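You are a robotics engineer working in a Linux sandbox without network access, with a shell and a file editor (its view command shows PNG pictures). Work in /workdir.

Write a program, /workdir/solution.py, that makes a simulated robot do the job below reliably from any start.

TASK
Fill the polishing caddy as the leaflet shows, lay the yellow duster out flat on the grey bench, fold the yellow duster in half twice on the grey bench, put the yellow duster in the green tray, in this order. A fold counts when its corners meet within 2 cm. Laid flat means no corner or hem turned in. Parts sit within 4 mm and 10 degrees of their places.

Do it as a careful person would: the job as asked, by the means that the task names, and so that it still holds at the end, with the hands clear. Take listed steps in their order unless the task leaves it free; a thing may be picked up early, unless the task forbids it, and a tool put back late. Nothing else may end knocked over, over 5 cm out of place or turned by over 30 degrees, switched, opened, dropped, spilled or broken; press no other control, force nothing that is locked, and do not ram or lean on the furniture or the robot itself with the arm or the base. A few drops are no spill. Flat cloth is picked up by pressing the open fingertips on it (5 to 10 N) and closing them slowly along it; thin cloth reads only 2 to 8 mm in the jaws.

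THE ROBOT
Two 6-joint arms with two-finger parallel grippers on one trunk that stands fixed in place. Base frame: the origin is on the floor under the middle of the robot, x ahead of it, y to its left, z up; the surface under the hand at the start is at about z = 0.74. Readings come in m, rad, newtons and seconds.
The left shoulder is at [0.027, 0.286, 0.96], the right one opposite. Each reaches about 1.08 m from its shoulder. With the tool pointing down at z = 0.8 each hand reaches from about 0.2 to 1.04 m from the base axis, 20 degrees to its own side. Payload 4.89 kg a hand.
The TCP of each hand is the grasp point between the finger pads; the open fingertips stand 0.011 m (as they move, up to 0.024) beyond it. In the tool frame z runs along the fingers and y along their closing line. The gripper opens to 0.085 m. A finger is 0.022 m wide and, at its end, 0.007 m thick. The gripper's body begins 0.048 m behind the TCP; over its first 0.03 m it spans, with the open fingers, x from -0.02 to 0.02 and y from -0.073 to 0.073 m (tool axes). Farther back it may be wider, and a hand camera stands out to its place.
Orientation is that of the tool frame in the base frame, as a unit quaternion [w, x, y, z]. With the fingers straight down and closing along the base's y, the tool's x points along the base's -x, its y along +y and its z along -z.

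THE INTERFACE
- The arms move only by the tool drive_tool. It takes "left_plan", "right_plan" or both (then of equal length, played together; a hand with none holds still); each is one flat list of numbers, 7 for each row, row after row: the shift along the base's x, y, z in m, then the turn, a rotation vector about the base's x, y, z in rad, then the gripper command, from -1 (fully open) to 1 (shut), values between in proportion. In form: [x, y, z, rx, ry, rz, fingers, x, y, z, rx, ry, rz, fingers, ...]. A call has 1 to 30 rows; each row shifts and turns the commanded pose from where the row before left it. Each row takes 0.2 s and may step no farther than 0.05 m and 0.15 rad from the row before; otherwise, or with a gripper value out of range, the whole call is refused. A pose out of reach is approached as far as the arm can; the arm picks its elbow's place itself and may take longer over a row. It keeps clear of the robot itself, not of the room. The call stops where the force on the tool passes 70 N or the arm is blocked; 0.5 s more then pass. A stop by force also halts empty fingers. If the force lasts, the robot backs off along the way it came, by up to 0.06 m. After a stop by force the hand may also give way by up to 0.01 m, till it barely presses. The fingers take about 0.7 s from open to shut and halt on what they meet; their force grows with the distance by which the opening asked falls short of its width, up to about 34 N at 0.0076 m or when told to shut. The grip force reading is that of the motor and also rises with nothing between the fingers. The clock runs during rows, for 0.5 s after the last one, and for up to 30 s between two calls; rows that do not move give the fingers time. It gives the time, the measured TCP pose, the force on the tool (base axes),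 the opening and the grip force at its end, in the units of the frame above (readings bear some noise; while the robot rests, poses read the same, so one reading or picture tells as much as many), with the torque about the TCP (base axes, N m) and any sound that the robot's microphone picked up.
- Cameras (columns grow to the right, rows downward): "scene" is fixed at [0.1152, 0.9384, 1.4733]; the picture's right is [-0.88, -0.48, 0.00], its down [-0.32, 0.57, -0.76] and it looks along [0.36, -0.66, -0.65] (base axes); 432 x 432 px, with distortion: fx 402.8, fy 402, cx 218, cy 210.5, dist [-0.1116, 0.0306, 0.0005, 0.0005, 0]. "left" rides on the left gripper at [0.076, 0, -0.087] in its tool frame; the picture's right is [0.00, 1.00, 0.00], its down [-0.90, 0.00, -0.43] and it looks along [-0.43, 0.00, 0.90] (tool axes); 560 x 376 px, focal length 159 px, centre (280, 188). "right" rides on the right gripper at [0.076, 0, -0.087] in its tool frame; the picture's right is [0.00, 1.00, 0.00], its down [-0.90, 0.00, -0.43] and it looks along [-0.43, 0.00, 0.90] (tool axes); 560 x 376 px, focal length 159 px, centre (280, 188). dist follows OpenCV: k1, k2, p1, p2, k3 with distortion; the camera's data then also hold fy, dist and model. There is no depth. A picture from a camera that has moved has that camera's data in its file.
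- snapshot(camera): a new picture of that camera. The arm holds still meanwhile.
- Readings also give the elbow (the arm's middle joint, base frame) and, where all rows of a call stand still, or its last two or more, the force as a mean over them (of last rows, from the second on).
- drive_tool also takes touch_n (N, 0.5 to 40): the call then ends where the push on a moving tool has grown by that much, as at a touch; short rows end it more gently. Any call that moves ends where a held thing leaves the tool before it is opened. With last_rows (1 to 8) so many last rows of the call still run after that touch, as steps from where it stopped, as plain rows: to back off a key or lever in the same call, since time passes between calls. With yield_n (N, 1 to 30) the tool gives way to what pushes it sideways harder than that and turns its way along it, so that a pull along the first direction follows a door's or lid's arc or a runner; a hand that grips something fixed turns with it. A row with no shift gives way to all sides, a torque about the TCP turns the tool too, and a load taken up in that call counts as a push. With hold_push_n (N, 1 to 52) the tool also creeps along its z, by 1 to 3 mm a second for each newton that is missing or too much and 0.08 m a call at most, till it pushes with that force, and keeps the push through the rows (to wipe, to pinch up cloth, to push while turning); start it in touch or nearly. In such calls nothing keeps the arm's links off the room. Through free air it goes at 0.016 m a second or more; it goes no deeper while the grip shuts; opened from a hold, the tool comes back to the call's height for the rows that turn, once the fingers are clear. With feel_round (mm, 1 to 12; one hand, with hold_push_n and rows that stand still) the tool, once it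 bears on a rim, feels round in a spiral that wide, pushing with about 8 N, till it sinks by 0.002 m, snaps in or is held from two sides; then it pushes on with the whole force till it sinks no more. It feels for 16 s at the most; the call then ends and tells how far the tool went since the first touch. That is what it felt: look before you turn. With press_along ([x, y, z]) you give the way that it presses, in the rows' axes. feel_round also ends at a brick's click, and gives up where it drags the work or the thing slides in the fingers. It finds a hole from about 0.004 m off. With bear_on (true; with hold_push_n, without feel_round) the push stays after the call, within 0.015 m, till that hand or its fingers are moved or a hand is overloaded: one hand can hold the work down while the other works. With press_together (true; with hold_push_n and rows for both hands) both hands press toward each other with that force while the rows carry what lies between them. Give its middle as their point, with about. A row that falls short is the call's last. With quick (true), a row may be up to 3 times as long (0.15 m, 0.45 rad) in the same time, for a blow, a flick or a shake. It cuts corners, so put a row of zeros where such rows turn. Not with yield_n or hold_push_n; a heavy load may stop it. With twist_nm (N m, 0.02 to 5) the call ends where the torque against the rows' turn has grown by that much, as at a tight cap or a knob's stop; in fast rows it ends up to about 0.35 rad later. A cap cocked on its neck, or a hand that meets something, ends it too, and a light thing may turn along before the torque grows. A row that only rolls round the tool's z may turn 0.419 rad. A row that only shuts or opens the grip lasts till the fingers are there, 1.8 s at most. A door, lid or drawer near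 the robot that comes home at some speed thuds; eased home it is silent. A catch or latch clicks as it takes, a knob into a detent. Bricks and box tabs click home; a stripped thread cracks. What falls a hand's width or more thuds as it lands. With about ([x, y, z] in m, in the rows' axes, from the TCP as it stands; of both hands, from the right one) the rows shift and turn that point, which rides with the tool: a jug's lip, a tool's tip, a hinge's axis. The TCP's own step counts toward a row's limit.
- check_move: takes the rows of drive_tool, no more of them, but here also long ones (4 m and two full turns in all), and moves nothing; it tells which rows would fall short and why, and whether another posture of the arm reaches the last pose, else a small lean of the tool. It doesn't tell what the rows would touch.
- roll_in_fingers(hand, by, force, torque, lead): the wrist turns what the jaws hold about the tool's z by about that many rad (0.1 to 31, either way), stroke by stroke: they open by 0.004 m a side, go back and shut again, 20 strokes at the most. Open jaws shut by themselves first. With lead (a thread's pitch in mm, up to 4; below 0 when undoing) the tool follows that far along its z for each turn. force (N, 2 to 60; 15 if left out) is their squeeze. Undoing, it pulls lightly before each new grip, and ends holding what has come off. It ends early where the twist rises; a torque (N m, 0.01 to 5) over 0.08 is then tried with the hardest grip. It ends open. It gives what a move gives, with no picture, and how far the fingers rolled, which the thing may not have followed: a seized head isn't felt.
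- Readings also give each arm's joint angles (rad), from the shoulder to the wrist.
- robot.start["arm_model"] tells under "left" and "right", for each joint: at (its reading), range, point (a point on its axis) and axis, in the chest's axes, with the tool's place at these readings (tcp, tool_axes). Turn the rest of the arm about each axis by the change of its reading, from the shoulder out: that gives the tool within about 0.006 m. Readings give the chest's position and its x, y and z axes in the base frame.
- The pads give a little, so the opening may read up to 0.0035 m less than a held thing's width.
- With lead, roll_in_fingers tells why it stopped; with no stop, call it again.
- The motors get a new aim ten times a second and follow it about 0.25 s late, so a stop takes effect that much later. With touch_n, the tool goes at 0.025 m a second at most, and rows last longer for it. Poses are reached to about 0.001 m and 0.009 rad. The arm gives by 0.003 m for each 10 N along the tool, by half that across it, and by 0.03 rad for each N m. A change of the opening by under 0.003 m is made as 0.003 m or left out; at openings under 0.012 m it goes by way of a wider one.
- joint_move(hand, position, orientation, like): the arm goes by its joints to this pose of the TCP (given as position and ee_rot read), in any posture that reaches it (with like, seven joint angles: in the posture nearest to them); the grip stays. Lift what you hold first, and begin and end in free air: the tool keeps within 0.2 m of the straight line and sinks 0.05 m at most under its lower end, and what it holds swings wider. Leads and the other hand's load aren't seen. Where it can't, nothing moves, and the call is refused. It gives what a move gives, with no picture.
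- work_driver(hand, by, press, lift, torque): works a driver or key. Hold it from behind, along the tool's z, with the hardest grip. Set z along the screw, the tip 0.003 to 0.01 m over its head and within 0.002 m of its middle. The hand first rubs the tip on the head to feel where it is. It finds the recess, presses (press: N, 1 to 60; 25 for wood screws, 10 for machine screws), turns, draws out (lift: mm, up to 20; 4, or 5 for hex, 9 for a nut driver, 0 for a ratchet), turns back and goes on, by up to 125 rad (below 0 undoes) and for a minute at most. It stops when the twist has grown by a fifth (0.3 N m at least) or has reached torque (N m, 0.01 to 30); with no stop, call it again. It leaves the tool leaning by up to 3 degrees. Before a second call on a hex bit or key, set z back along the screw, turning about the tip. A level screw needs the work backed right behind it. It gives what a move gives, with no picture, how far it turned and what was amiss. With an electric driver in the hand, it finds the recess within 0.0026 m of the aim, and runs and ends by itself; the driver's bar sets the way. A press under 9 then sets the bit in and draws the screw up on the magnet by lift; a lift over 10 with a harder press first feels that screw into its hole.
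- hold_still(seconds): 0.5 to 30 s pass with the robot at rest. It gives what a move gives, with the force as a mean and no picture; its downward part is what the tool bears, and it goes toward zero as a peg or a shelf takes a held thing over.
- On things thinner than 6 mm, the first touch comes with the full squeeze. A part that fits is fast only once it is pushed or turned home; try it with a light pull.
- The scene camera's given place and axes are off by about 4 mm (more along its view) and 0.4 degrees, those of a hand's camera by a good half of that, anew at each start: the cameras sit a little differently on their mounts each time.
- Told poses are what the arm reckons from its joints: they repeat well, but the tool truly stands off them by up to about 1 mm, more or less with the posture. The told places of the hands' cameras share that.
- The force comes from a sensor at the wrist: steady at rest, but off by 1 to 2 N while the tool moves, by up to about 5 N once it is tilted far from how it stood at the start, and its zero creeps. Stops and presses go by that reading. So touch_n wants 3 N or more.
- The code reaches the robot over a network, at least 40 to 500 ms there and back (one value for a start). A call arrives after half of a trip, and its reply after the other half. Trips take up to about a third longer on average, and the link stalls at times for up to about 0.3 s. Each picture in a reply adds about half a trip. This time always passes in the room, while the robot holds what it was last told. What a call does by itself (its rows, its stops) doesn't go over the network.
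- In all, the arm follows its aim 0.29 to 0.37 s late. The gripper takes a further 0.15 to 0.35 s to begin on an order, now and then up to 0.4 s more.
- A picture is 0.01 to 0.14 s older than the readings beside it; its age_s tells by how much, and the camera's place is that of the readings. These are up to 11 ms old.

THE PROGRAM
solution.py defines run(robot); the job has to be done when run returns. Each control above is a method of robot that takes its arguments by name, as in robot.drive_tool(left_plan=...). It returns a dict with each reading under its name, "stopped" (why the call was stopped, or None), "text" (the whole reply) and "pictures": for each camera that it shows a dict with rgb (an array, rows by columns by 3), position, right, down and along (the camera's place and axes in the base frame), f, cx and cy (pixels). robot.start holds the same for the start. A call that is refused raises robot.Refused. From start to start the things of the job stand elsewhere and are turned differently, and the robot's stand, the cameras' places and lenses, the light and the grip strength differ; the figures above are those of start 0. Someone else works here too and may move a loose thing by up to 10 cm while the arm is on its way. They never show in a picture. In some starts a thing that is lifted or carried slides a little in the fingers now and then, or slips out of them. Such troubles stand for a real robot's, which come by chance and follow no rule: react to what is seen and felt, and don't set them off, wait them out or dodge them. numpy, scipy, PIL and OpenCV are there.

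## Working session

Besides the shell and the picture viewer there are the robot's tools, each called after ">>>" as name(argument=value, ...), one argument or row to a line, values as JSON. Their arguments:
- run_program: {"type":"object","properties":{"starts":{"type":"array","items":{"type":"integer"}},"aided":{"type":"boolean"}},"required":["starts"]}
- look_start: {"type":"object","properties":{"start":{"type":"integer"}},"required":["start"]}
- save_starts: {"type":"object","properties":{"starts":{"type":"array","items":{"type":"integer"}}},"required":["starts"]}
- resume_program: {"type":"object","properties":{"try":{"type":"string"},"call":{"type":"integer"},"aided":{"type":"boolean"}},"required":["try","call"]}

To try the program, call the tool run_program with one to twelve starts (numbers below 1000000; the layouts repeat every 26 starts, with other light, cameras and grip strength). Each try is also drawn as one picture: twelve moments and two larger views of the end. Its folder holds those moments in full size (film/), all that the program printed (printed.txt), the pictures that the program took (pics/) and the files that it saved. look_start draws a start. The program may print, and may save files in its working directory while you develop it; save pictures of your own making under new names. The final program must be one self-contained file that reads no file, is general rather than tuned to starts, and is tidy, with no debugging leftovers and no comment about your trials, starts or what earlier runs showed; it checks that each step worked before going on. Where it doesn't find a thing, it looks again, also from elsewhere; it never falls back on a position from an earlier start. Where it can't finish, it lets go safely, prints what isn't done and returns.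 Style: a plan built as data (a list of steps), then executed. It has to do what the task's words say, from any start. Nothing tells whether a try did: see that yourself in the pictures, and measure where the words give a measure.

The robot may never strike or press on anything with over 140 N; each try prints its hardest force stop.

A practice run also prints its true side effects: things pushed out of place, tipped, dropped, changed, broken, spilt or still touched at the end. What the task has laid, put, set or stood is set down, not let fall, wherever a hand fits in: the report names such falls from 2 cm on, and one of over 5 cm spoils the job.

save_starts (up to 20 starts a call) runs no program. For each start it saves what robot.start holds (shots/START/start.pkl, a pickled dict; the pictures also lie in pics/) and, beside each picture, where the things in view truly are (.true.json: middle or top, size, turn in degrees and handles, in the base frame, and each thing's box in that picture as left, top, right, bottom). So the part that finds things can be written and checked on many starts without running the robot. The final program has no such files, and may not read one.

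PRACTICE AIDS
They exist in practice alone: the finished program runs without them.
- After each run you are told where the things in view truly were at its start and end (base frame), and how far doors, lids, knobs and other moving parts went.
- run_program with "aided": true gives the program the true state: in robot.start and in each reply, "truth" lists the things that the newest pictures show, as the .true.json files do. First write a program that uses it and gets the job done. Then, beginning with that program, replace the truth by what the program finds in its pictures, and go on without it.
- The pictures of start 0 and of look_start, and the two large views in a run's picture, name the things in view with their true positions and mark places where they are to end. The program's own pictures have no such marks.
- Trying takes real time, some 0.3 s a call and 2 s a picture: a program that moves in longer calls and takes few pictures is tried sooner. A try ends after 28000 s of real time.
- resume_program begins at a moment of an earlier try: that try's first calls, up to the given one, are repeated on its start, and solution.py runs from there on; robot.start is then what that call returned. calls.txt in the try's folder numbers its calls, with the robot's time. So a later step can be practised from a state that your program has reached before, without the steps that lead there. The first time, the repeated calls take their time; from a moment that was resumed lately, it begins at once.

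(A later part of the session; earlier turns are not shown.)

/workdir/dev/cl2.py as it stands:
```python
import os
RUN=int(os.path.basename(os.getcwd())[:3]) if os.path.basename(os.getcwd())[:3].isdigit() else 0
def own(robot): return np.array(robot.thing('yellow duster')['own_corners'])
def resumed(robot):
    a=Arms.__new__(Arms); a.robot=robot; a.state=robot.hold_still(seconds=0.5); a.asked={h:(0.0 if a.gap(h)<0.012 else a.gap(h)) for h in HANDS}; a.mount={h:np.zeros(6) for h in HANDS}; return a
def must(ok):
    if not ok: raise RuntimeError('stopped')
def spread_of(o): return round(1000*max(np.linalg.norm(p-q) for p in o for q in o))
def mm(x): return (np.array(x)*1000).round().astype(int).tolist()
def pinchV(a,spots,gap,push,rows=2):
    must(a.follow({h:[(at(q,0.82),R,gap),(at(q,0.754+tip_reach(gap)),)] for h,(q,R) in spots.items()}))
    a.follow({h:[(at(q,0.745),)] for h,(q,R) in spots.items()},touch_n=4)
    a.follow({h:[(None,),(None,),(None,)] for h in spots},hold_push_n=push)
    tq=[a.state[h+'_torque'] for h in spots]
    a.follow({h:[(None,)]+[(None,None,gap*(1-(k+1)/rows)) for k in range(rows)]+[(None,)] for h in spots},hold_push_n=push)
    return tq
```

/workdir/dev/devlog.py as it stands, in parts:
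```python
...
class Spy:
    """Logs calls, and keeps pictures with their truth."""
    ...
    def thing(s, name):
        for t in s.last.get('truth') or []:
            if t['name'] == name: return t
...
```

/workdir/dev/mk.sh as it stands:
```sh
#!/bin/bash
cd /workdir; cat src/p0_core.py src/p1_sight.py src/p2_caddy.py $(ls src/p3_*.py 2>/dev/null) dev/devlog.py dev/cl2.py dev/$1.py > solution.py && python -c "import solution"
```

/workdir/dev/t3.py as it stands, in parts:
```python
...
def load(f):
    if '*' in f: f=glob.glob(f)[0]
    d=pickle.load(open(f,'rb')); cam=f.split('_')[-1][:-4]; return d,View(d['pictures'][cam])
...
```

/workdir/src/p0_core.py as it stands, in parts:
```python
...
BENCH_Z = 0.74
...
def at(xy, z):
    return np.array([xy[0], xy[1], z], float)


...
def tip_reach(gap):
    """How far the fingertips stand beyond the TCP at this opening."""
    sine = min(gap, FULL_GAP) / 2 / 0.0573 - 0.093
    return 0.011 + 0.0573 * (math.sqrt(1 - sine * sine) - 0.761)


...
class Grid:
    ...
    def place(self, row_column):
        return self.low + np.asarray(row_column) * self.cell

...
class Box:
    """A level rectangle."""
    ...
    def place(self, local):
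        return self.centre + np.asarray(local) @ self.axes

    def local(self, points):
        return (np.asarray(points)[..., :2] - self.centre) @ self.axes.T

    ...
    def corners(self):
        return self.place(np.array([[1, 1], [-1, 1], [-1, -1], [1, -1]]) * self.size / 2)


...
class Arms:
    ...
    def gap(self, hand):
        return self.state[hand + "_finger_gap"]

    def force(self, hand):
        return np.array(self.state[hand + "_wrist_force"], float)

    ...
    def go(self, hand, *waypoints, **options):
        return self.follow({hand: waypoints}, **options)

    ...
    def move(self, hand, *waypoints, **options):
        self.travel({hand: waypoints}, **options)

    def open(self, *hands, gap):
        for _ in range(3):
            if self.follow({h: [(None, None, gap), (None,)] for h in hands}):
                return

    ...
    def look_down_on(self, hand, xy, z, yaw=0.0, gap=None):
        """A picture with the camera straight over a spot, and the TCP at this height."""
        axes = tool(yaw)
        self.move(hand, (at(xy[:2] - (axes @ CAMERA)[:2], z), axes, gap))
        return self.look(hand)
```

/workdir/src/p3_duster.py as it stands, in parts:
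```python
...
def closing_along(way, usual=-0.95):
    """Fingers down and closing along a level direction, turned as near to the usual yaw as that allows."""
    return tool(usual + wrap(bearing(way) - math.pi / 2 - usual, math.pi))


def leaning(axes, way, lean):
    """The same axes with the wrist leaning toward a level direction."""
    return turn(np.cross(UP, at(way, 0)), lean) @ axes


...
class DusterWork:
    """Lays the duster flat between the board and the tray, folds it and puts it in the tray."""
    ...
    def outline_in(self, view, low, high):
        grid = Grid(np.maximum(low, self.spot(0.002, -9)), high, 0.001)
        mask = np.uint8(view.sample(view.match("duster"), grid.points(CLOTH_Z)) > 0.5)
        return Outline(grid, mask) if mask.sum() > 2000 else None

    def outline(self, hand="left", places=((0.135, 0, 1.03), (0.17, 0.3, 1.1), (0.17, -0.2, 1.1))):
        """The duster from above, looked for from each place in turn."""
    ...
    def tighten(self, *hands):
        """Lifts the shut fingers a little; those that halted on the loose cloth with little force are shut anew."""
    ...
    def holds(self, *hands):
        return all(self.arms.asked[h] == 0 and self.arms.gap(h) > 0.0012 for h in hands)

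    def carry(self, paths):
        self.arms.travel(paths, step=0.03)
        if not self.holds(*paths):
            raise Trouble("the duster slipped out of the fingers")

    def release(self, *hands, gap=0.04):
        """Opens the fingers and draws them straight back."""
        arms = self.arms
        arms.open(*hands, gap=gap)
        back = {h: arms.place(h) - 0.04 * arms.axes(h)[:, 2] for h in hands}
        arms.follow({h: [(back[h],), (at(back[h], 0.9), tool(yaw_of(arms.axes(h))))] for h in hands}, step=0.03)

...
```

```bash
cd /workdir; cat >> dev/cl2.py <<'EOF'
def rel(robot,a,tag,cam='scene',hand='left'):
    robot.snapshot(camera=cam); o=own(robot); t=robot.thing('yellow duster')
    z=np.argsort(o[:,2]); 
    print(tag,'xy',spread_of(o[:,:2]),'3d',spread_of(o),'shift',mm(o[:2,:2].mean(0)-o[2:,:2].mean(0)),mm(o-o.mean(0)),'tcp',mm(o.mean(0)-a.place(hand)),'top',t['top_z'],'gap',a.gap(hand)); return o
def scoop3(a,d,edge,way,lean,gap,depth,usual=-0.95,dz=-0.0005):
    axes = leaning(closing_along(way,usual), way, lean)
    toe = axes[:, 2] * tip_reach(gap) - axes[:, 1] * np.sign(axes[2, 1]) * (gap / 2 + 0.007)
    before, under = edge+way*0.012, edge-way*depth
    a.move("left", (at(before, 0.85) - toe, axes, gap), (at(before, BENCH_Z + 0.01) - toe,))
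    a.go("left", (at(before, BENCH_Z - 0.01) - toe,), touch_n=3); f0=a.force('left')
    a.go("left", (at(under - toe[:2], a.place("left")[2] + dz),), step=0.012); print('F',f0,a.force('left'),mm(a.place('left')+toe))
    a.go("left", (None, None, 0.0), (None,))
    d.tighten('left')
def tips(a,h='left'): return a.place(h)+a.axes(h)[:,2]*tip_reach(0)
def tipped(xy,z,way,lean):
    ax=leaning(closing_along(way),way,lean); return (at(xy,z)-ax[:,2]*tip_reach(0),ax)
EOF
cat > dev/exp29.py <<'EOF'
def run(robot):
    robot=Spy(robot); a=resumed(robot); d=DusterWork(a,None); h='left'
    d.origin=np.array([0.445,0.097])
    box=d.outline().box; w=box.axes[1]; rel(robot,a,'start')
    tray=Box((0.655,0.464),math.radians(-2),(0.23,0.23))
    scoop3(a,d,box.place((0.0,box.size[1]/2)),w,0.9,0.045,0.018); rel(robot,a,'tight')
    p=tips(a); print(mm(p))
    for k,l in enumerate((0.9,0.6,0.3,0.0)):
        d.carry({h:[tipped(p[:2]+w*0.03*k,p[2],w,l),tipped(p[:2]+w*0.03*(k+1),p[2],w,l)]}); rel(robot,a,f'lean {l}')
    T=tray.axes[1]
    prof=[(-0.16,0.81,0.2),(-0.10,0.84,0.2),(-0.02,0.84,0.2),(0.02,0.815,0.2),(0.05,0.785,0.2),(0.075,0.757,0.2)]
    for r,z,l in prof:
        d.carry({h:[tipped(tray.place((0,r)),z,T,l)]}); rel(robot,a,f'{r} {z}')
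    d.release(h,gap=0.022); a.look_down_on(h,tray.centre,1.0); rel(robot,a,'end','left')
EOF
bash dev/mk.sh exp29
```

```text
(no output)
```

>>> resume_program(
  try="067_start11",
  call=229,
  aided=true,
)

```text
start 11: the program ran to its end; ended at 509 s after 35 calls; force stops 0; side effects: none; picture: runs/068_start11/film.png
truly, at the start (base frame, m): green wax tin middle [0.564, -0.113, 0.767], turned 115.0 degrees; steel wool roll middle [0.527, -0.213, 0.773], turned -90.0 degrees; red touch-up pot middle [0.505, -0.281, 0.769], turned 140.0 degrees; cream touch-up pot middle [0.5, -0.404, 0.756], turned -1.0 degrees; blue polish bottle middle [0.635, -0.171, 0.797], turned -71.0 degrees; orange oil bottle middle [0.572, -0.361, 0.795], turned 58.0 degrees; round dusting brush middle [0.61, -0.31, 0.801], turned -90.0 degrees; yellow duster middle [0.645, 0.101, 0.762], its own corners [[0.706, 0.128, 0.744], [0.728, 0.044, 0.742], [0.65, 0.128, 0.789], [0.571, 0.176, 0.746]], 20% lying open; grey bench top [0.845, 0.1, 0.74], turned -90.0 degrees; duster tray top [0.655, 0.464, 0.744], turned -92.0 degrees; caddy board middle [0.655, -0.23, 0.751], turned -90.0 degrees; polishing caddy middle [0.74, -0.23, 0.761], turned -90.0 degrees
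truly, at the end (base frame, m): green wax tin middle [0.563, -0.116, 0.767], turned 112.0 degrees; steel wool roll middle [0.527, -0.213, 0.773], turned -90.0 degrees; red touch-up pot middle [0.505, -0.281, 0.769], turned 140.0 degrees; cream touch-up pot middle [0.5, -0.404, 0.756], turned -1.0 degrees; blue polish bottle middle [0.635, -0.171, 0.797], turned -71.0 degrees; orange oil bottle middle [0.572, -0.361, 0.795], turned 58.0 degrees; round dusting brush middle [0.61, -0.31, 0.801], turned -90.0 degrees; yellow duster middle [0.661, 0.48, 0.748], its own corners [[0.734, 0.399, 0.752], [0.733, 0.409, 0.762], [0.733, 0.406, 0.745], [0.733, 0.406, 0.75]], 26% lying open; grey bench top [0.845, 0.1, 0.74], turned -90.0 degrees; duster tray top [0.655, 0.464, 0.744], turned -92.0 degrees; green tray middle [0.655, 0.464, 0.751], turned -92.0 degrees; caddy board middle [0.655, -0.23, 0.751], turned -90.0 degrees; teal painting t-shirt middle [0.851, 0.687, 0.771], its own corners (two of the hem, then the upper outer ends) [[0.817, 0.674, 0.747], [0.844, 0.671, 0.741], [0.908, 0.602, 0.741], [0.823, 0.789, 0.741]], the middle of its top edge [0.894, 0.705, 0.742], 21% lying open; polishing caddy middle [0.74, -0.23, 0.761], turned -90.0 degrees
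start xy 10 3d 20 shift [-1, -1] [[1, -6, -1], [-1, 5, 11], [0, 0, -8], [1, 2, -3]] tcp [4, -103, -281] top 0.763 gap 0.0851
F [ 0.4  1.2 -0.1] [0.8 3.  3.7] [583, 135, 739]
tight xy 10 3d 18 shift [0, -2] [[1, -6, -1], [-1, 4, 10], [0, 0, -8], [0, 2, -3]] tcp [80, -144, -41] top 0.789 gap 0.0033
[582, 114, 774]
lean 0.9 xy 11 3d 20 shift [0, -2] [[1, -6, -1], [-1, 5, 11], [0, 0, -8], [0, 2, -3]] tcp [78, -146, -41] top 0.789 gap 0.0033
lean 0.6 xy 10 3d 19 shift [0, -1] [[1, -6, -1], [0, 4, 10], [0, -1, -8], [1, 1, -3]] tcp [77, -139, -46] top 0.79 gap 0.0033
lean 0.3 xy 9 3d 18 shift [0, -2] [[1, -5, -1], [-1, 4, 10], [0, 0, -8], [0, 2, -3]] tcp [73, -130, -50] top 0.794 gap 0.0033
lean 0.0 xy 9 3d 17 shift [0, -2] [[0, -5, 0], [0, 4, 10], [0, 0, -7], [0, 2, -2]] tcp [65, -120, -50] top 0.794 gap 0.0033
-0.16 0.81 xy 8 3d 17 shift [-1, -4] [[-1, -6, 0], [0, 2, 10], [0, 1, -7], [0, 2, -2]] tcp [52, -116, -86] top 0.829 gap 0.0033
-0.1 0.84 xy 8 3d 12 shift [0, -5] [[0, -5, 1], [0, 1, 6], [0, 2, -6], [0, 3, 0]] tcp [72, -82, -116] top 0.857 gap 0.0033
-0.02 0.84 xy 8 3d 14 shift [1, -4] [[1, -5, 0], [0, 2, 7], [0, 3, -7], [0, 2, -2]] tcp [75, -79, -113] top 0.858 gap 0.0033
0.02 0.815 xy 10 3d 17 shift [0, -3] [[1, -7, 0], [0, 3, 10], [0, 1, -7], [0, 1, -2]] tcp [73, -108, -86] top 0.832 gap 0.0033
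0.05 0.785 xy 10 3d 17 shift [1, -3] [[1, -6, 0], [0, 4, 10], [0, 2, -7], [0, 2, -2]] tcp [71, -128, -57] top 0.803 gap 0.0033
0.075 0.757 xy 10 3d 17 shift [1, -2] [[1, -6, 0], [0, 4, 10], [-1, 2, -7], [0, 1, -2]] tcp [74, -138, -30] top 0.778 gap 0.0033
end xy 10 3d 17 shift [1, -2] [[1, -6, 0], [0, 4, 10], [0, 1, -7], [0, 1, -2]] tcp [3, -60, -247] top 0.766 gap 0.022
```

```bash
cd /workdir; cat dev/v39.py; cat dev/t3.py; python dev/v39.py 068
```

```text
exec(open('/workdir/dev/t3.py').read())
import sys
ims=[];lab=[]
for run in sys.argv[1:]:
    fs=sorted(glob.glob(f'runs/{run}/snap*'))
    for f in fs:
        d=pickle.load(open(f,'rb')); cam=f.split('_')[-1][:-4]; p=d['pictures'][cam]; im=np.asarray(p['rgb'])[...,::-1].copy()
        t=T(d)['yellow duster']; c=np.array(t['centre'])
        if cam=='scene':
            q=(c-p['position'])@np.array([p['right'],p['down'],p['along']]).T; u,v=(q[:2]/q[2]*p['f']+[p['cx'],p['cy']]).astype(int)
            im=cv2.resize(cv2.getRectSubPix(im,(130,130),(float(u),float(v)-10)),(300,300),interpolation=cv2.INTER_CUBIC)
        else:
            v=View(p); g=Grid(c[:2]-0.18,c[:2]+0.18,0.36/299); im=v.sample(im,g.points(0.745))[::-1,::-1].copy()
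        ims.append(im); lab.append(run[:3]+' '+f.split('snap')[1][:3])
mont(ims,'view/a.png',5,1,lab)
import sys,time,pickle,glob; sys.path.insert(0,'/workdir/dev')
exec(''.join(open('/workdir/src/'+f).read() for f in ('p0_core.py','p1_sight.py','p2_caddy.py','p3_duster.py')))
from mont import mont
def load(f):
    if '*' in f: f=glob.glob(f)[0]
    d=pickle.load(open(f,'rb')); cam=f.split('_')[-1][:-4]; return d,View(d['pictures'][cam])
def T(d): return {t['name']:t for t in d['truth']}
def bgr(v): return v.rgb[...,::-1].copy()
Traceback (most recent call last):
  File "/workdir/dev/v39.py", line 15, in <module>
    mont(ims,'view/a.png',5,1,lab)
    ~~~~^^^^^^^^^^^^^^^^^^^^^^^^^^
  File "/workdir/dev/mont.py", line 5, in mont
    h=max(i.shape[0] for i in ims);w=max(i.shape[1] for i in ims)
ValueError: max() iterable argument is empty
```

View /workdir/view/a.png

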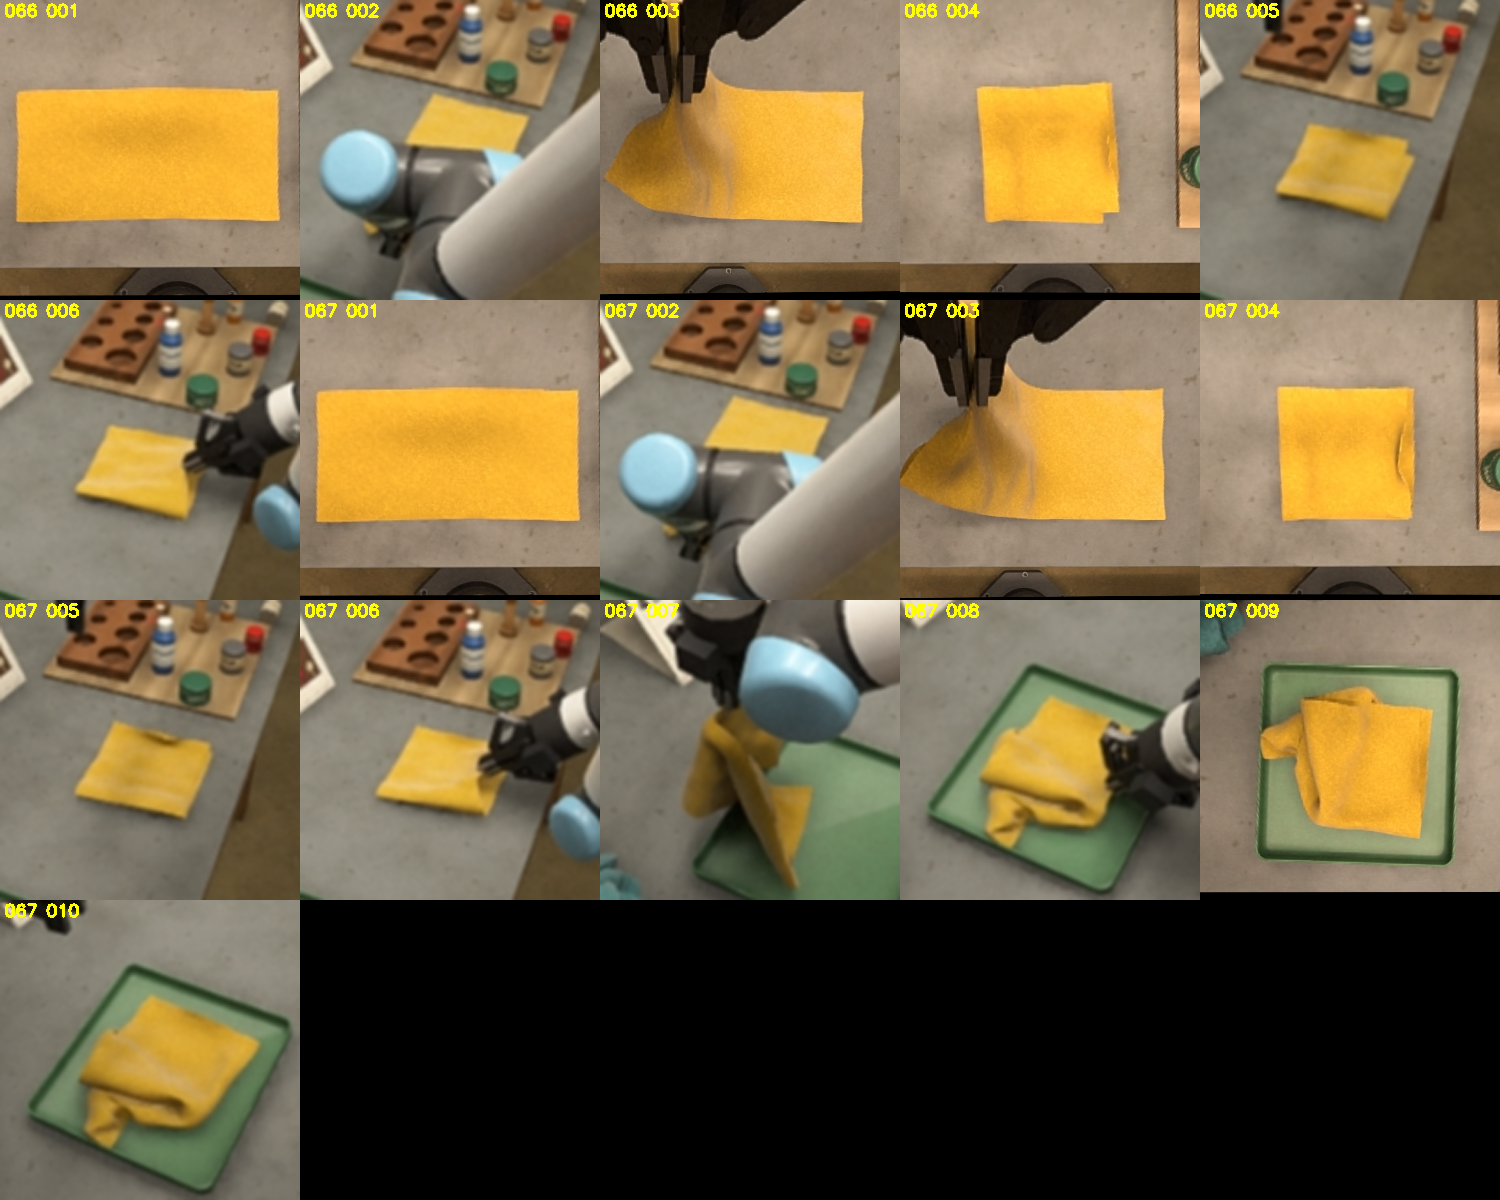

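```bash
cd /workdir; python dev/v39.py 068_start11
```

```text
(no output)
```

View /workdir/view/a.png

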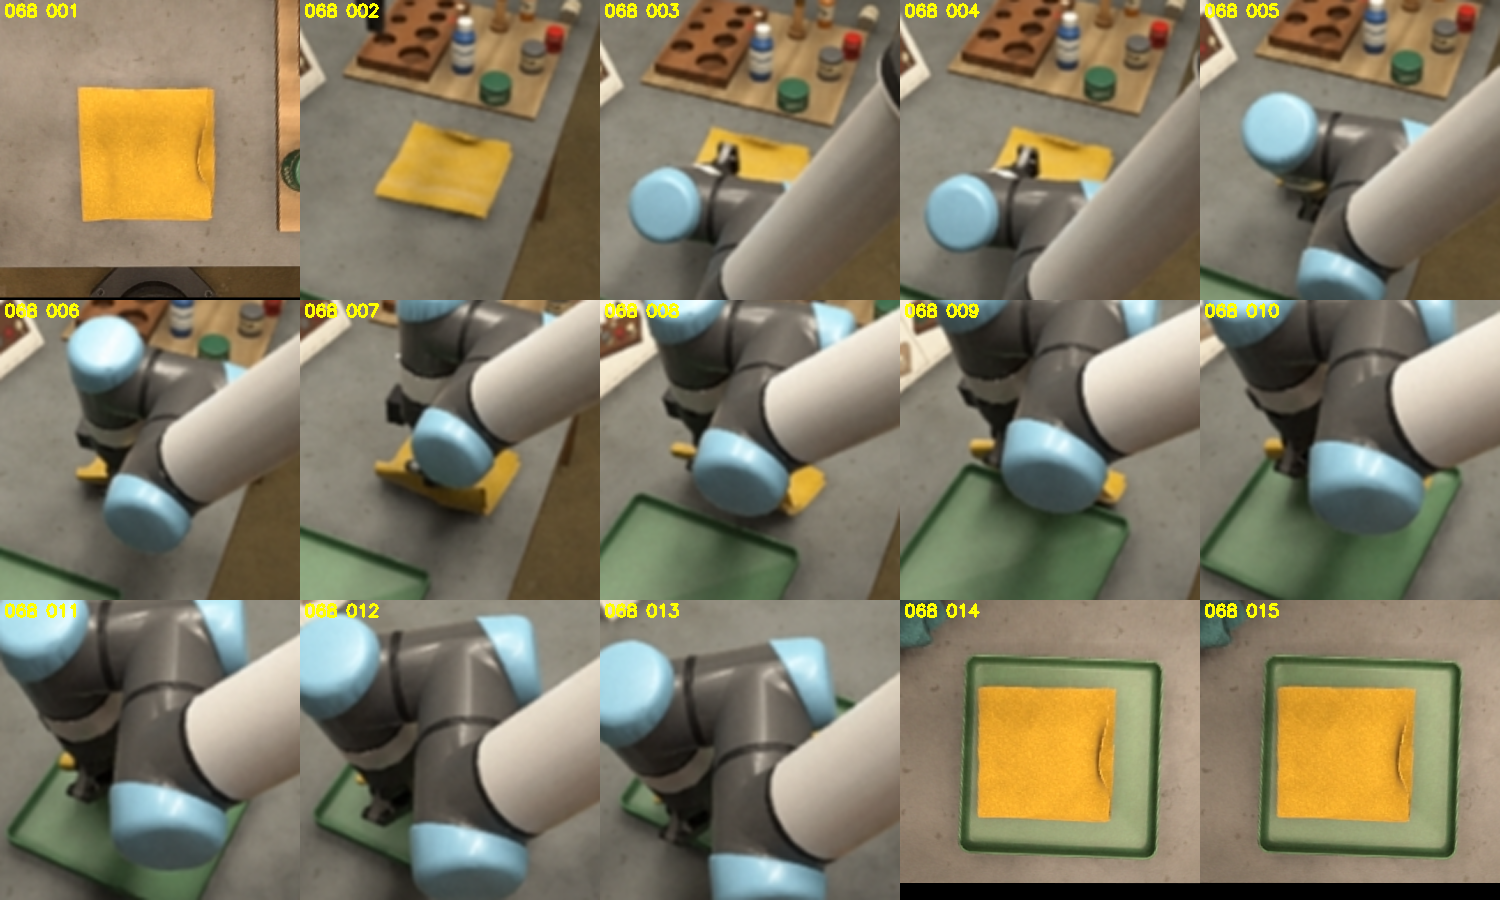

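```bash
cd /workdir; cat dev/t_room.py; python - <<'EOF'
import json,glob,numpy as np
for s in range(26):
    T={}
    for f in glob.glob(f'shots/{s}/**/*.true.json',recursive=True):
        d=json.load(open(f))
        for t in (d if isinstance(d,list) else d.get('things',d)):
            T[t['name']]=t
    if s==0: print(T.keys(), T['grey bench'], T['duster tray'])
    b=T['caddy board']; c=np.array(b['centre'])
    be=T['grey bench']
    front=be.get('top',be.get('centre'))[0]-0.4
    oy=c[1]+0.14+0.185
    tr=T['duster tray']; tp=np.array(tr.get('top',tr.get('centre')))
    oth=[(n,np.round(np.array(t.get('centre',t.get('top')))[:2]-(front,oy),2).tolist(),np.round(t.get('size',[0]),2).tolist()) for n,t in T.items() if not any(k in n for k in ('pot','bottle','tin','wool','brush','caddy','bench','tray','duster'))]
    print(s,'origin',round(front,3),round(oy,3),'tray',np.round(tp[:2]-(front,oy),3),tr.get('turn_deg',tr.get('turn')),oth)
EOF
```

```text
import json,glob,numpy as np,math
for s in range(26):
    T={}
    for f in glob.glob(f'shots/{s}/pics/*.true.json')+glob.glob(f'shots/{s}/*.true.json'):
        j=json.load(open(f)); j=j if isinstance(j,list) else j.get('things',j)
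        for t in j: T[t['name']]=t
    if s==0: print(list(T), T.get('green tray'), T.get('caddy board'))
    b=T['caddy board']; tr=T.get('green tray') or T.get('duster tray'); c=T['polishing caddy']
    g=lambda t: np.array(t.get('centre') or t.get('top') or t.get('middle'))
    by=math.radians((b['yaw']+45)%90-45); ty=math.radians((tr['yaw']+45)%90-45)
    oy=g(b)[1]+0.14*math.cos(by)+0.165*abs(math.sin(by))+0.185
    wall=g(tr)[1]-0.115*(math.cos(ty)+abs(math.sin(ty)))
    be=T.get('grey bench'); front=g(be)[0]-0.4 if be else float('nan')
    print(s,'oy %.3f front %.3f wall %.3f trayx %.3f tyaw %.0f byaw %.0f caddy %s'%(oy,front,wall-oy,g(tr)[0]-front,math.degrees(ty),math.degrees(by),(g(c)[:2]-(front,oy)).round(3)))
dict_keys(['green wax tin', 'steel wool roll', 'red touch-up pot', 'cream touch-up pot', 'blue polish bottle', 'orange oil bottle', 'round dusting brush', 'yellow duster', 'grey bench', 'duster tray', 'caddy board', 'polishing caddy']) {'name': 'grey bench', 'top': [0.795, 0.2, 0.74], 'size': [1.49, 0.79], 'yaw': -90.0} {'name': 'duster tray', 'top': [0.566, 0.535, 0.744], 'size': [0.224, 0.224], 'yaw': -76.0}
0 origin 0.395 0.195 tray [0.171 0.34 ] None []
1 origin 0.445 0.195 tray [0.171 0.316] None []
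2 origin 0.395 0.295 tray [0.189 0.298] None []
3 origin 0.395 0.195 tray [0.216 0.33 ] None []
4 origin 0.445 0.195 tray [0.213 0.242] None []
5 origin 0.395 0.195 tray [0.227 0.274] None []
6 origin 0.395 0.195 tray [0.222 0.322] None []
7 origin 0.395 0.195 tray [0.269 0.337] None []
8 origin 0.445 0.245 tray [0.188 0.353] None []
9 origin 0.395 0.245 tray [0.165 0.223] None []
10 origin 0.445 0.295 tray [0.195 0.209] None []
11 origin 0.445 0.095 tray [0.21  0.369] None []
12 origin 0.445 0.245 tray [0.166 0.303] None []
13 origin 0.445 0.095 tray [0.274 0.361] None []
14 origin 0.395 0.195 tray [0.176 0.225] None []
15 origin 0.445 0.095 tray [0.24  0.255] None []
16 origin 0.395 0.295 tray [0.212 0.229] None []
17 origin 0.395 0.195 tray [0.141 0.264] None []
18 origin 0.395 0.195 tray [0.177 0.233] None []
19 origin 0.445 0.195 tray [0.194 0.286] None []
20 origin 0.445 0.295 tray [0.188 0.308] None []
21 origin 0.395 0.195 tray [0.18  0.273] None []
22 origin 0.445 0.145 tray [0.232 0.263] None []
23 origin 0.395 0.195 tray [0.212 0.271] None []
24 origin 0.395 0.195 tray [0.156 0.352] None []
25 origin 0.395 0.095 tray [0.235 0.221] None []
```

```bash
cd /workdir; python - <<'EOF'
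import pickle,glob,numpy as np,re
seen={}
for r in sorted(glob.glob('runs/0[2-6]*_start*')):
    s=int(r.split('start')[1])%26
    fs=sorted(glob.glob(r+'/snap*left.pkl'))[:14]
    if s in seen and len(seen[s])>1: continue
    for f in fs:
        d=pickle.load(open(f,'rb'))
        T={t['name']:t for t in d.get('truth') or []}
        for n,t in T.items():
            if not any(k in n for k in ('touch-up','bottle','tin','wool','brush','caddy','bench','tray','yellow duster')):
                seen.setdefault(s,{}).setdefault(n,(np.array(t.get('centre',t.get('top')))[:2],t.get('size')))
import json
for s in sorted(seen):
    T={}
    for f in glob.glob(f'shots/{s}/**/*.true.json',recursive=True):
        for t in json.load(open(f)): T[t['name']]=t
    o=np.array([T['grey bench']['top'][0]-0.4,T['caddy board']['centre'][1]+0.325])
    print(s,o,'benchleft',round(T['grey bench']['top'][1]+0.745-o[1],2),[(n,np.round(c-o,2).tolist(),np.round(z,2).tolist() if z else z) for n,(c,z) in seen[s].items()])
EOF
```

```text
(no output)
```

```bash
cd /workdir; ls runs/065_start37 | head -20; ls runs/065_start37 | wc -l; ls runs/041_start11 | head; cat dev/run_full.py; cat dev/v65.py
```

```text
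calls.txt
film
film.png
log.txt
pics
printed.txt
snap001_right.pkl
snap002_right.pkl
snap003_right.pkl
snap004_right.pkl
snap005_right.pkl
snap006_right.pkl
snap007_left.pkl
snap008_left.pkl
snap009_left.pkl
snap010_left.pkl
snap011_left.pkl
snap012_right.pkl
snap013_right.pkl
snap014_right.pkl
113
calls.txt
film
film.png
log.txt
pics
printed.txt
snap001_right.pkl
snap002_right.pkl
snap003_right.pkl
snap004_right.pkl
CAP=4300
def traced(robot,cls,names):
    for n in names:
        def w(f,n=n):
            def g(self,*a,**k):
                if _time.time()-robot.t0>CAP: raise RuntimeError('dev cap')
                if cls is DusterWork: robot.cloth=True
                robot.note('>',n,*[x.name if isinstance(x,Part) else (x.part.name,x.centre.round(3).tolist(),x.axis.round(2).tolist(),round(float(x.fit),2)) for x in a if isinstance(x,(Part,Pose))])
                try: r=f(self,*a,**k)
                except (Trouble,ValueError,IndexError) as t:
                    robot.note('!!',n,type(t).__name__ if not isinstance(t,Trouble) else '',t)
                    if n in BRIEF: brief(robot,n+' FAILED')
                    raise
                if isinstance(r,Outline):
                    robot.note('<',n,'box',r.box.centre,round(r.box.yaw,3),r.box.size,'share',round(r.share,3),'gaps',mm(np.linalg.norm(r.edge - r.box.corners()[:, None], axis=-1).min(1)),'hem',bool(r.far_hem()))
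                elif n=='find_tray':
                    t=robot.thing('green tray'); robot.note('<',n,r.centre,round(math.degrees(r.yaw),1),'true',t and (t['centre'],(t['yaw']+45)%90-45))
                elif isinstance(r,Pose): robot.note('<',n,r.centre.round(3).tolist(),round(float(r.fit),2))
                elif r is not None: robot.note('<',n,r,*([robot.rd[h+'_finger_gap'] for h in HANDS] if n=='pinch' else []))
                if n=='find_space': robot.note('origin',self.origin)
                if n in BRIEF: brief(robot,n)
                if n=='check': print('caddy t',round(robot.rd['time']),'real',round(_time.time()-robot.t0))
                return r
            g.__name__=n; return g
        setattr(cls,n,w(getattr(cls,n)))
BRIEF=('lay_flat','fold_once','fold_again','straighten','put_in_tray')
def brief(robot,tag):
    d=robot.thing('yellow duster')
    if d:
        o=np.array(d['own_corners']); D=sorted(round(1000*np.linalg.norm(o[i]-o[j])) for i in range(4) for j in range(i))
        print(tag,'t',round(robot.rd['time']),D[:2] if D[2]>200 and D[0]<200 else D[-1] if D[-1]<200 else D[:4]); robot.note('=',tag,d['lies_open'],d['top_z'],D,mm(o-o.mean(0)))
_run=run
def run(robot):
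    robot=Spy(robot); robot.cloth=False
    traced(robot,CaddyWork,['advance','shift','examine','take','insert','is_seated','let_go','check'])
    traced(robot,DusterWork,['find_space','find_tray','slide_tray','outline','outline_in','pinch','let_go','hanging_length','trail','take_tip','spread','uncover_hem','shake_out','is_sharp','press_corner','lay_flat','fold_once','fold_again','scoop','straighten','put_in_tray','check_tray'])
    try: _run(robot)
    except RuntimeError as e: print('CAP',e)
    print('end t',round(robot.rd['time']),'real',round(_time.time()-robot.t0))
import sys; sys.argv=[sys.argv[0]]+sys.argv[1:]
exec(open('/workdir/dev/story.py').read().split("if __name__")[0])
# usage: v65.py size px cols run:k,k,k ...
size=float(sys.argv[1]); px=int(sys.argv[2]); cols=int(sys.argv[3]); ims=[];lab=[]
for a in sys.argv[4:]:
    r,ks=a.split(':'); run=glob.glob('runs/'+r)[0]
    o=[l for l in open(run+'/log.txt') if l.startswith('   origin')]
    o=np.array(eval(o[0][9:]))+(0.15,0) if o and size>0.45 else None
    ks=ks.split(',')
    for k in ks:
        ims.append(top(run,k,size,px,o)[:px,:px]); lab.append(run.split('start')[1]+':'+k)
mont(ims,'view/a.png',cols,1,lab)
```

```bash
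cd /workdir; python - <<'EOF'
import pickle,glob,numpy as np,re,json
seen={}
known={'green wax tin', 'steel wool roll', 'red touch-up pot', 'cream touch-up pot', 'blue polish bottle', 'orange oil bottle', 'round dusting brush', 'yellow duster', 'grey bench', 'duster tray', 'caddy board', 'polishing caddy','green tray'}
for r in sorted(glob.glob('runs/0[2-6]*_start*')):
    s=int(r.split('start')[1])%26
    fs=sorted(glob.glob(r+'/snap*left.pkl'))[:14]
    for f in fs:
        d=pickle.load(open(f,'rb'))
        for t in d.get('truth') or []:
            if t['name'] not in known:
                seen.setdefault(s,{}).setdefault(t['name'],(np.array(t.get('centre',t.get('top')))[:2],t.get('size'),t.get('own_corners')))
for s in sorted(seen):
    T={}
    for f in glob.glob(f'shots/{s}/**/*.true.json',recursive=True):
        for t in json.load(open(f)): T[t['name']]=t
    o=np.array([T['grey bench']['top'][0]-0.4,T['caddy board']['centre'][1]+0.325])
    print(s,o.round(3),'benchleft',round(T['grey bench']['top'][1]+0.745-o[1],2),[(n,np.round(c-o,2).tolist(),np.round(z,2).tolist() if z else z) for n,(c,z,k) in seen[s].items()])
EOF
```

```text
Traceback (most recent call last):
  File "<stdin>", line 15, in <module>
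TypeError: string indices must be integers, not 'str'
```

```bash
cd /workdir; python - <<'EOF'
import pickle,glob,numpy as np,re,json
seen={}
known={'green wax tin', 'steel wool roll', 'red touch-up pot', 'cream touch-up pot', 'blue polish bottle', 'orange oil bottle', 'round dusting brush', 'yellow duster', 'grey bench', 'duster tray', 'caddy board', 'polishing caddy','green tray'}
for r in sorted(glob.glob('runs/0[2-6]*_start*')):
    s=int(r.split('start')[1])%26
    fs=sorted(glob.glob(r+'/snap*left.pkl'))[:14]
    for f in fs:
        d=pickle.load(open(f,'rb'))
        for t in d.get('truth') or []:
            if t['name'] not in known:
                seen.setdefault(s,{}).setdefault(t['name'],(np.array(t.get('centre',t.get('top')))[:2],t.get('size'),t.get('own_corners')))
for s in sorted(seen):
    T={}
    for f in glob.glob(f'shots/{s}/**/*.true.json',recursive=True):
        j=json.load(open(f))
        for t in (j if isinstance(j,list) else j['things']): T[t['name']]=t
    o=np.array([T['grey bench']['top'][0]-0.4,T['caddy board']['centre'][1]+0.325])
    print(s,o.round(3),'benchleft',round(T['grey bench']['top'][1]+0.745-o[1],2),[(n,np.round(c-o,2).tolist(),np.round(z,2).tolist() if z else z) for n,(c,z,k) in seen[s].items()])
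EOF
```

```text
0 [0.395 0.195] benchleft 0.75 [('caddy leaflet', [0.56, -0.1], [0.42, 0.19, 0.26]), ('teal painting t-shirt', [0.41, 0.59], None)]
1 [0.445 0.195] benchleft 0.75 [('caddy leaflet', [0.45, 0.12], [0.42, 0.19, 0.26]), ('teal painting t-shirt', [0.41, 0.59], None)]
6 [0.395 0.195] benchleft 0.75 [('caddy leaflet', [0.52, 0.04], [0.42, 0.19, 0.26]), ('teal painting t-shirt', [0.41, 0.59], None)]
7 [0.395 0.195] benchleft 0.75 [('caddy leaflet', [0.53, -0.11], [0.42, 0.19, 0.26]), ('teal painting t-shirt', [0.41, 0.59], None)]
9 [0.395 0.245] benchleft 0.75 [('caddy leaflet', [0.46, 0.08], [0.42, 0.19, 0.26]), ('teal painting t-shirt', [0.41, 0.59], None)]
10 [0.445 0.295] benchleft 0.75 [('caddy leaflet', [0.49, 0.07], [0.42, 0.19, 0.26]), ('teal painting t-shirt', [0.41, 0.59], None)]
11 [0.445 0.095] benchleft 0.75 [('caddy leaflet', [0.54, 0.02], [0.42, 0.19, 0.26]), ('teal painting t-shirt', [0.41, 0.59], None)]
13 [0.445 0.095] benchleft 0.75 [('caddy leaflet', [0.53, -0.08], [0.42, 0.19, 0.26]), ('teal painting t-shirt', [0.41, 0.59], None)]
14 [0.395 0.195] benchleft 0.75 [('caddy leaflet', [0.53, 0.03], [0.42, 0.19, 0.26]), ('teal painting t-shirt', [0.41, 0.59], None)]
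15 [0.445 0.095] benchleft 0.75 [('caddy leaflet', [0.53, -0.09], [0.42, 0.19, 0.26]), ('teal painting t-shirt', [0.41, 0.59], None)]
16 [0.395 0.295] benchleft 0.75 [('caddy leaflet', [0.5, 0.09], [0.42, 0.19, 0.26]), ('teal painting t-shirt', [0.41, 0.59], None)]
17 [0.395 0.195] benchleft 0.75 [('caddy leaflet', [0.46, 0.08], [0.42, 0.19, 0.26]), ('teal painting t-shirt', [0.41, 0.59], None)]
18 [0.395 0.195] benchleft 0.75 [('caddy leaflet', [0.54, -0.08], [0.42, 0.19, 0.26]), ('teal painting t-shirt', [0.41, 0.59], None)]
19 [0.445 0.195] benchleft 0.75 [('caddy leaflet', [0.58, -0.02], [0.42, 0.19, 0.26]), ('teal painting t-shirt', [0.41, 0.59], None)]
21 [0.395 0.195] benchleft 0.75 [('caddy leaflet', [0.56, -0.01], [0.42, 0.19, 0.26]), ('teal painting t-shirt', [0.41, 0.59], None)]
22 [0.445 0.145] benchleft 0.75 [('caddy leaflet', [0.52, -0.03], [0.42, 0.19, 0.26]), ('teal painting t-shirt', [0.41, 0.59], None)]
23 [0.395 0.195] benchleft 0.75 [('caddy leaflet', [0.52, -0.02], [0.42, 0.19, 0.26]), ('teal painting t-shirt', [0.41, 0.59], None)]
24 [0.395 0.195] benchleft 0.75 [('caddy leaflet', [0.46, 0.1], [0.42, 0.19, 0.26]), ('teal painting t-shirt', [0.41, 0.59], None)]
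25 [0.395 0.095] benchleft 0.75 [('caddy leaflet', [0.55, 0.04], [0.42, 0.19, 0.26]), ('teal painting t-shirt', [0.41, 0.59], None)]
```

```bash
cd /workdir; cat > dev/exp30.py <<'EOF'
def run(robot):
    robot=Spy(robot); a=resumed(robot); d=DusterWork(a,None); h='left'
    d.origin=np.array([0.445,0.097])
    lean,depth=[(0.85,0.018),(0.85,0.022),(0.85,0.014)][(RUN-69)%3]
    box=d.outline().box; w=box.axes[1]; print(lean,depth,mm(box.centre),mm(box.size))
    scoop3(a,d,box.place((0.003,box.size[1]/2)),w,lean,0.045,depth); rel(robot,a,'scooped'); print('tips',mm(box.local(tips(a))),mm(tips(a)[2]))
    p=tips(a)
    d.carry({h:[tipped(p[:2]+w*0.055,0.768,w,0.6)]}); rel(robot,a,'dragged'); box.centre=box.centre+w*0.051
    prof=[(0.12,0.83,0.3),(0.07,0.88,0.0),(0.0,0.89,-0.3),(-0.06,0.868,-0.6),(-0.115,0.825,-0.8),(-0.143,0.777,-0.8)]
    P=[(at(box.place((0.003,y)),z),leaning(closing_along(w),w,l)) for y,z,l in prof]
    d.carry({h:P[:2]}); rel(robot,a,'mid','left'); d.carry({h:P[2:]}); rel(robot,a,'down','left')
    d.release(h,gap=0.022)
    shape=d.outline(); box=shape.box; w=box.axes[1]; rel(robot,a,'folded'); print(mm(box.size),mm(np.linalg.norm(shape.edge - box.corners()[:, None], axis=-1).min(1)))
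    tray=Box((0.655,0.464),math.radians(-2),(0.23,0.23))
    scoop3(a,d,box.place((0.0,box.size[1]/2)),w,0.9,0.045,0.018); rel(robot,a,'tight')
    T=tray.axes[1]
    prof=[(-0.19,0.79,0.6),(-0.11,0.84,0.3),(-0.03,0.84,0.2),(0.005,0.815,0.2),(0.035,0.785,0.2),(0.06,0.757,0.2)]
    d.carry({h:[tipped(tray.place((0,r)),z,T,l) for r,z,l in prof]})
    d.release(h,gap=0.022); v=a.look_down_on(h,tray.centre,1.0); rel(robot,a,'end')
    shape=d.outline_in(v,tray.centre-0.25,tray.centre+0.25); box=shape.box; print(mm(box.size),mm(np.linalg.norm(shape.edge - box.corners()[:, None], axis=-1).min(1)))
EOF
bash dev/mk.sh exp30
```

```text
(no output)
```

>>> resume_program(
  try="041_start11",
  call=210,
  aided=true,
)

```text
start 11: the program ran to its end; ended at 498 s after 33 calls; force stops 0; side effects: none; picture: runs/069_start11/film.png
truly, at the start (base frame, m): green wax tin middle [0.564, -0.113, 0.767], turned 115.0 degrees; steel wool roll middle [0.527, -0.213, 0.773], turned -90.0 degrees; red touch-up pot middle [0.505, -0.281, 0.769], turned 140.0 degrees; cream touch-up pot middle [0.5, -0.404, 0.756], turned -1.0 degrees; blue polish bottle middle [0.635, -0.171, 0.797], turned -71.0 degrees; orange oil bottle middle [0.572, -0.361, 0.795], turned 58.0 degrees; round dusting brush middle [0.61, -0.31, 0.801], turned -90.0 degrees; yellow duster middle [0.645, 0.101, 0.762], its own corners [[0.706, 0.128, 0.744], [0.728, 0.044, 0.742], [0.65, 0.128, 0.789], [0.571, 0.176, 0.746]], 20% lying open; grey bench top [0.845, 0.1, 0.74], turned -90.0 degrees; duster tray top [0.655, 0.464, 0.744], turned -92.0 degrees; caddy board middle [0.655, -0.23, 0.751], turned -90.0 degrees; polishing caddy middle [0.74, -0.23, 0.761], turned -90.0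 degrees
truly, at the end (base frame, m): green wax tin middle [0.564, -0.115, 0.767], turned 113.0 degrees; steel wool roll middle [0.527, -0.213, 0.773], turned -90.0 degrees; red touch-up pot middle [0.505, -0.281, 0.769], turned 140.0 degrees; cream touch-up pot middle [0.5, -0.404, 0.756], turned -1.0 degrees; blue polish bottle middle [0.635, -0.171, 0.797], turned -71.0 degrees; orange oil bottle middle [0.572, -0.361, 0.795], turned 58.0 degrees; round dusting brush middle [0.61, -0.31, 0.801], turned -90.0 degrees; yellow duster middle [0.662, 0.438, 0.752], its own corners [[0.704, 0.375, 0.778], [0.751, 0.525, 0.745], [0.74, 0.348, 0.766], [0.743, 0.359, 0.76]], 31% lying open; grey bench top [0.845, 0.1, 0.74], turned -90.0 degrees; duster tray top [0.655, 0.464, 0.744], turned -92.0 degrees; green tray middle [0.655, 0.464, 0.751], turned -92.0 degrees; caddy board middle [0.655, -0.23, 0.751], turned -90.0 degrees; teal painting t-shirt middle [0.851, 0.687, 0.771], its own corners (two of the hem, then the upper outer ends) [[0.817, 0.674, 0.747], [0.844, 0.671, 0.741], [0.908, 0.602, 0.741], [0.823, 0.789, 0.741]], the middle of its top edge [0.894, 0.705, 0.742], 21% lying open; polishing caddy middle [0.74, -0.23, 0.761], turned -90.0 degrees
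0.85 0.018 [581, 98] [162, 318]
F [ 1.  -0.2  1.2] [-0.9  2.6  4.4] [583, 240, 739]
scooped xy 316 3d 316 shift [-15, 312] [[-20, 153, 2], [5, 159, -3], [7, -157, -3], [7, -155, 3]] tcp [71, -142, -45] top 0.785 gap 0.0024
tips [2, 120] 773
dragged xy 326 3d 326 shift [-8, 311] [[-21, 162, 4], [12, 149, -3], [1, -163, -3], [6, -148, 3]] tcp [75, -147, -44] top 0.784 gap 0.0024
mid xy 313 3d 313 shift [-8, 286] [[-21, 124, 86], [12, 162, -30], [1, -151, -30], [7, -135, -25]] tcp [74, -89, -109] top 0.872 gap 0.0024
down xy 190 3d 190 shift [-1, 106] [[-24, -22, 19], [23, 128, -9], [-2, -60, -9], [3, -45, -1]] tcp [76, 32, -27] top 0.779 gap 0.0024
folded xy 190 3d 190 shift [-4, 107] [[-30, -20, 22], [26, 127, -10], [0, -61, -10], [5, -46, -3]] tcp [3, -58, -280] top 0.776 gap 0.0847
[169, 233] [10, 63, 9, 17]
F [0.7 0.3 0.9] [0.7 4.5 7. ] [596, 194, 739]
tight xy 191 3d 191 shift [-6, 106] [[-31, -22, 23], [25, 128, -10], [1, -61, -10], [6, -46, -3]] tcp [63, -153, -38] top 0.78 gap 0.0015
end xy 177 3d 179 shift [-14, 97] [[-31, -27, 16], [16, 123, -17], [5, -54, 4], [8, -43, -2]] tcp [4, -63, -238] top 0.786 gap 0.0216
[176, 236] [16, 60, 6, 18]
```

```bash
cd /workdir; python dev/v39.py 069_start11
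```

```text
(no output)
```

View /workdir/view/a.png

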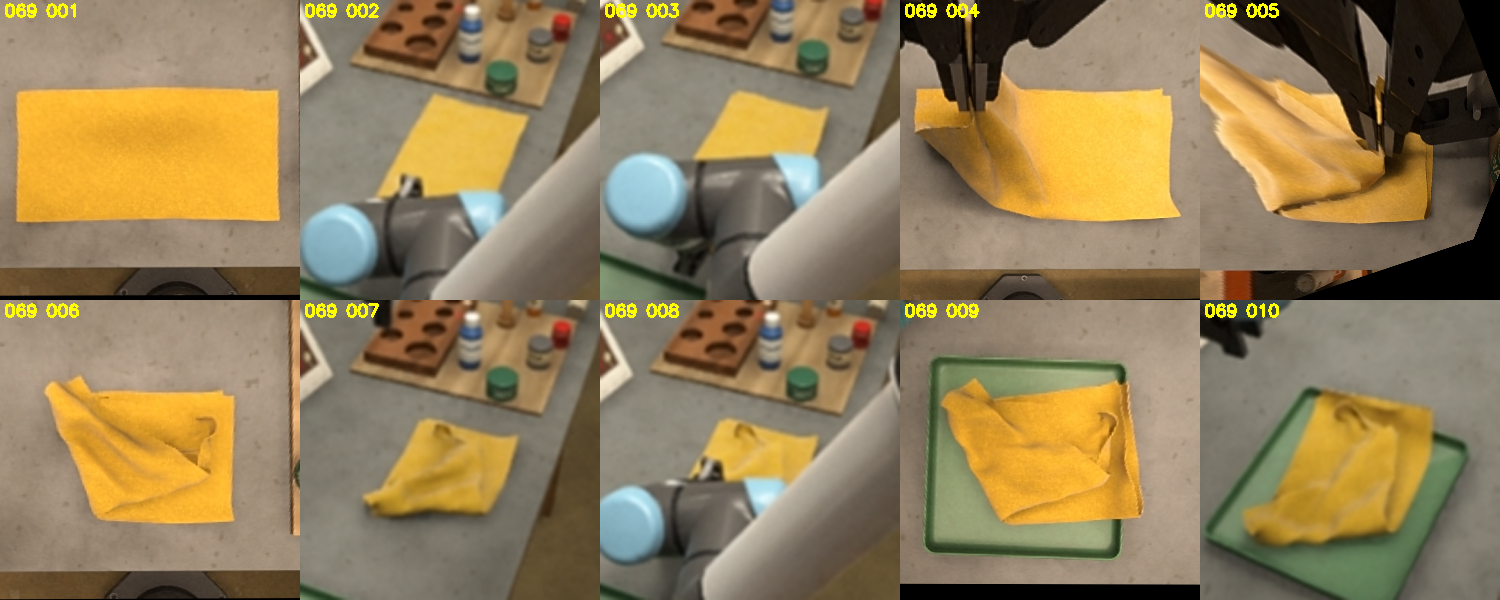

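```bash
cd /workdir; cat > dev/exp31.py <<'EOF'
def run(robot):
    robot=Spy(robot); a=resumed(robot); d=DusterWork(a,None); h='left'
    d.origin=np.array([0.445,0.097])
    V=[[(0.85,0.045,0.018),(0.3,0.045,0.01),(0.45,0.045,0.016),(0.6,0.045,0.022)],
       [(0.3,0.045,0.008),(0.3,0.06,0.008),(0.15,0.05,0.0),(0.45,0.045,0.016)],
       [(0.45,0.045,0.016),(0.45,0.045,0.016),(0.45,0.045,0.016),(0.45,0.045,0.016)]][(RUN-70)%3]
    for lean,gap,depth in V:
        shape=d.outline(); box=shape.box; w=box.axes[1]; o=own(robot)
        print('--',lean,gap,depth,mm(box.centre),mm(box.size),mm(o[0]-o[1]),mm(o[2]-o[3]))
        scoop3(a,d,box.place((0.003,box.size[1]/2)),w,lean,gap,depth); p=a.place(h); ax=a.axes(h); print('gap',a.gap(h),'tips',mm(box.local(tips(a))),mm(tips(a)[2]))
        if not d.holds(h): d.release(h); continue
        prof=[(0.115,0.83,0.3),(0.07,0.88,0.0)]
        P=[(at(box.place((0.003,y)),z),leaning(closing_along(w),w,l)) for y,z,l in prof]
        d.carry({h:P}); rel(robot,a,'mid','left')
        d.carry({h:[P[0],tipped(box.place((0.003,0.138)),0.752,w,0.6)]})
        d.release(h,gap=0.022)
    shape=d.outline(); box=shape.box; o=own(robot); print('--',mm(box.centre),mm(box.size),mm(o[0]-o[1]),mm(o[2]-o[3]))
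EOF
bash dev/mk.sh exp31
```

```text
(no output)
```

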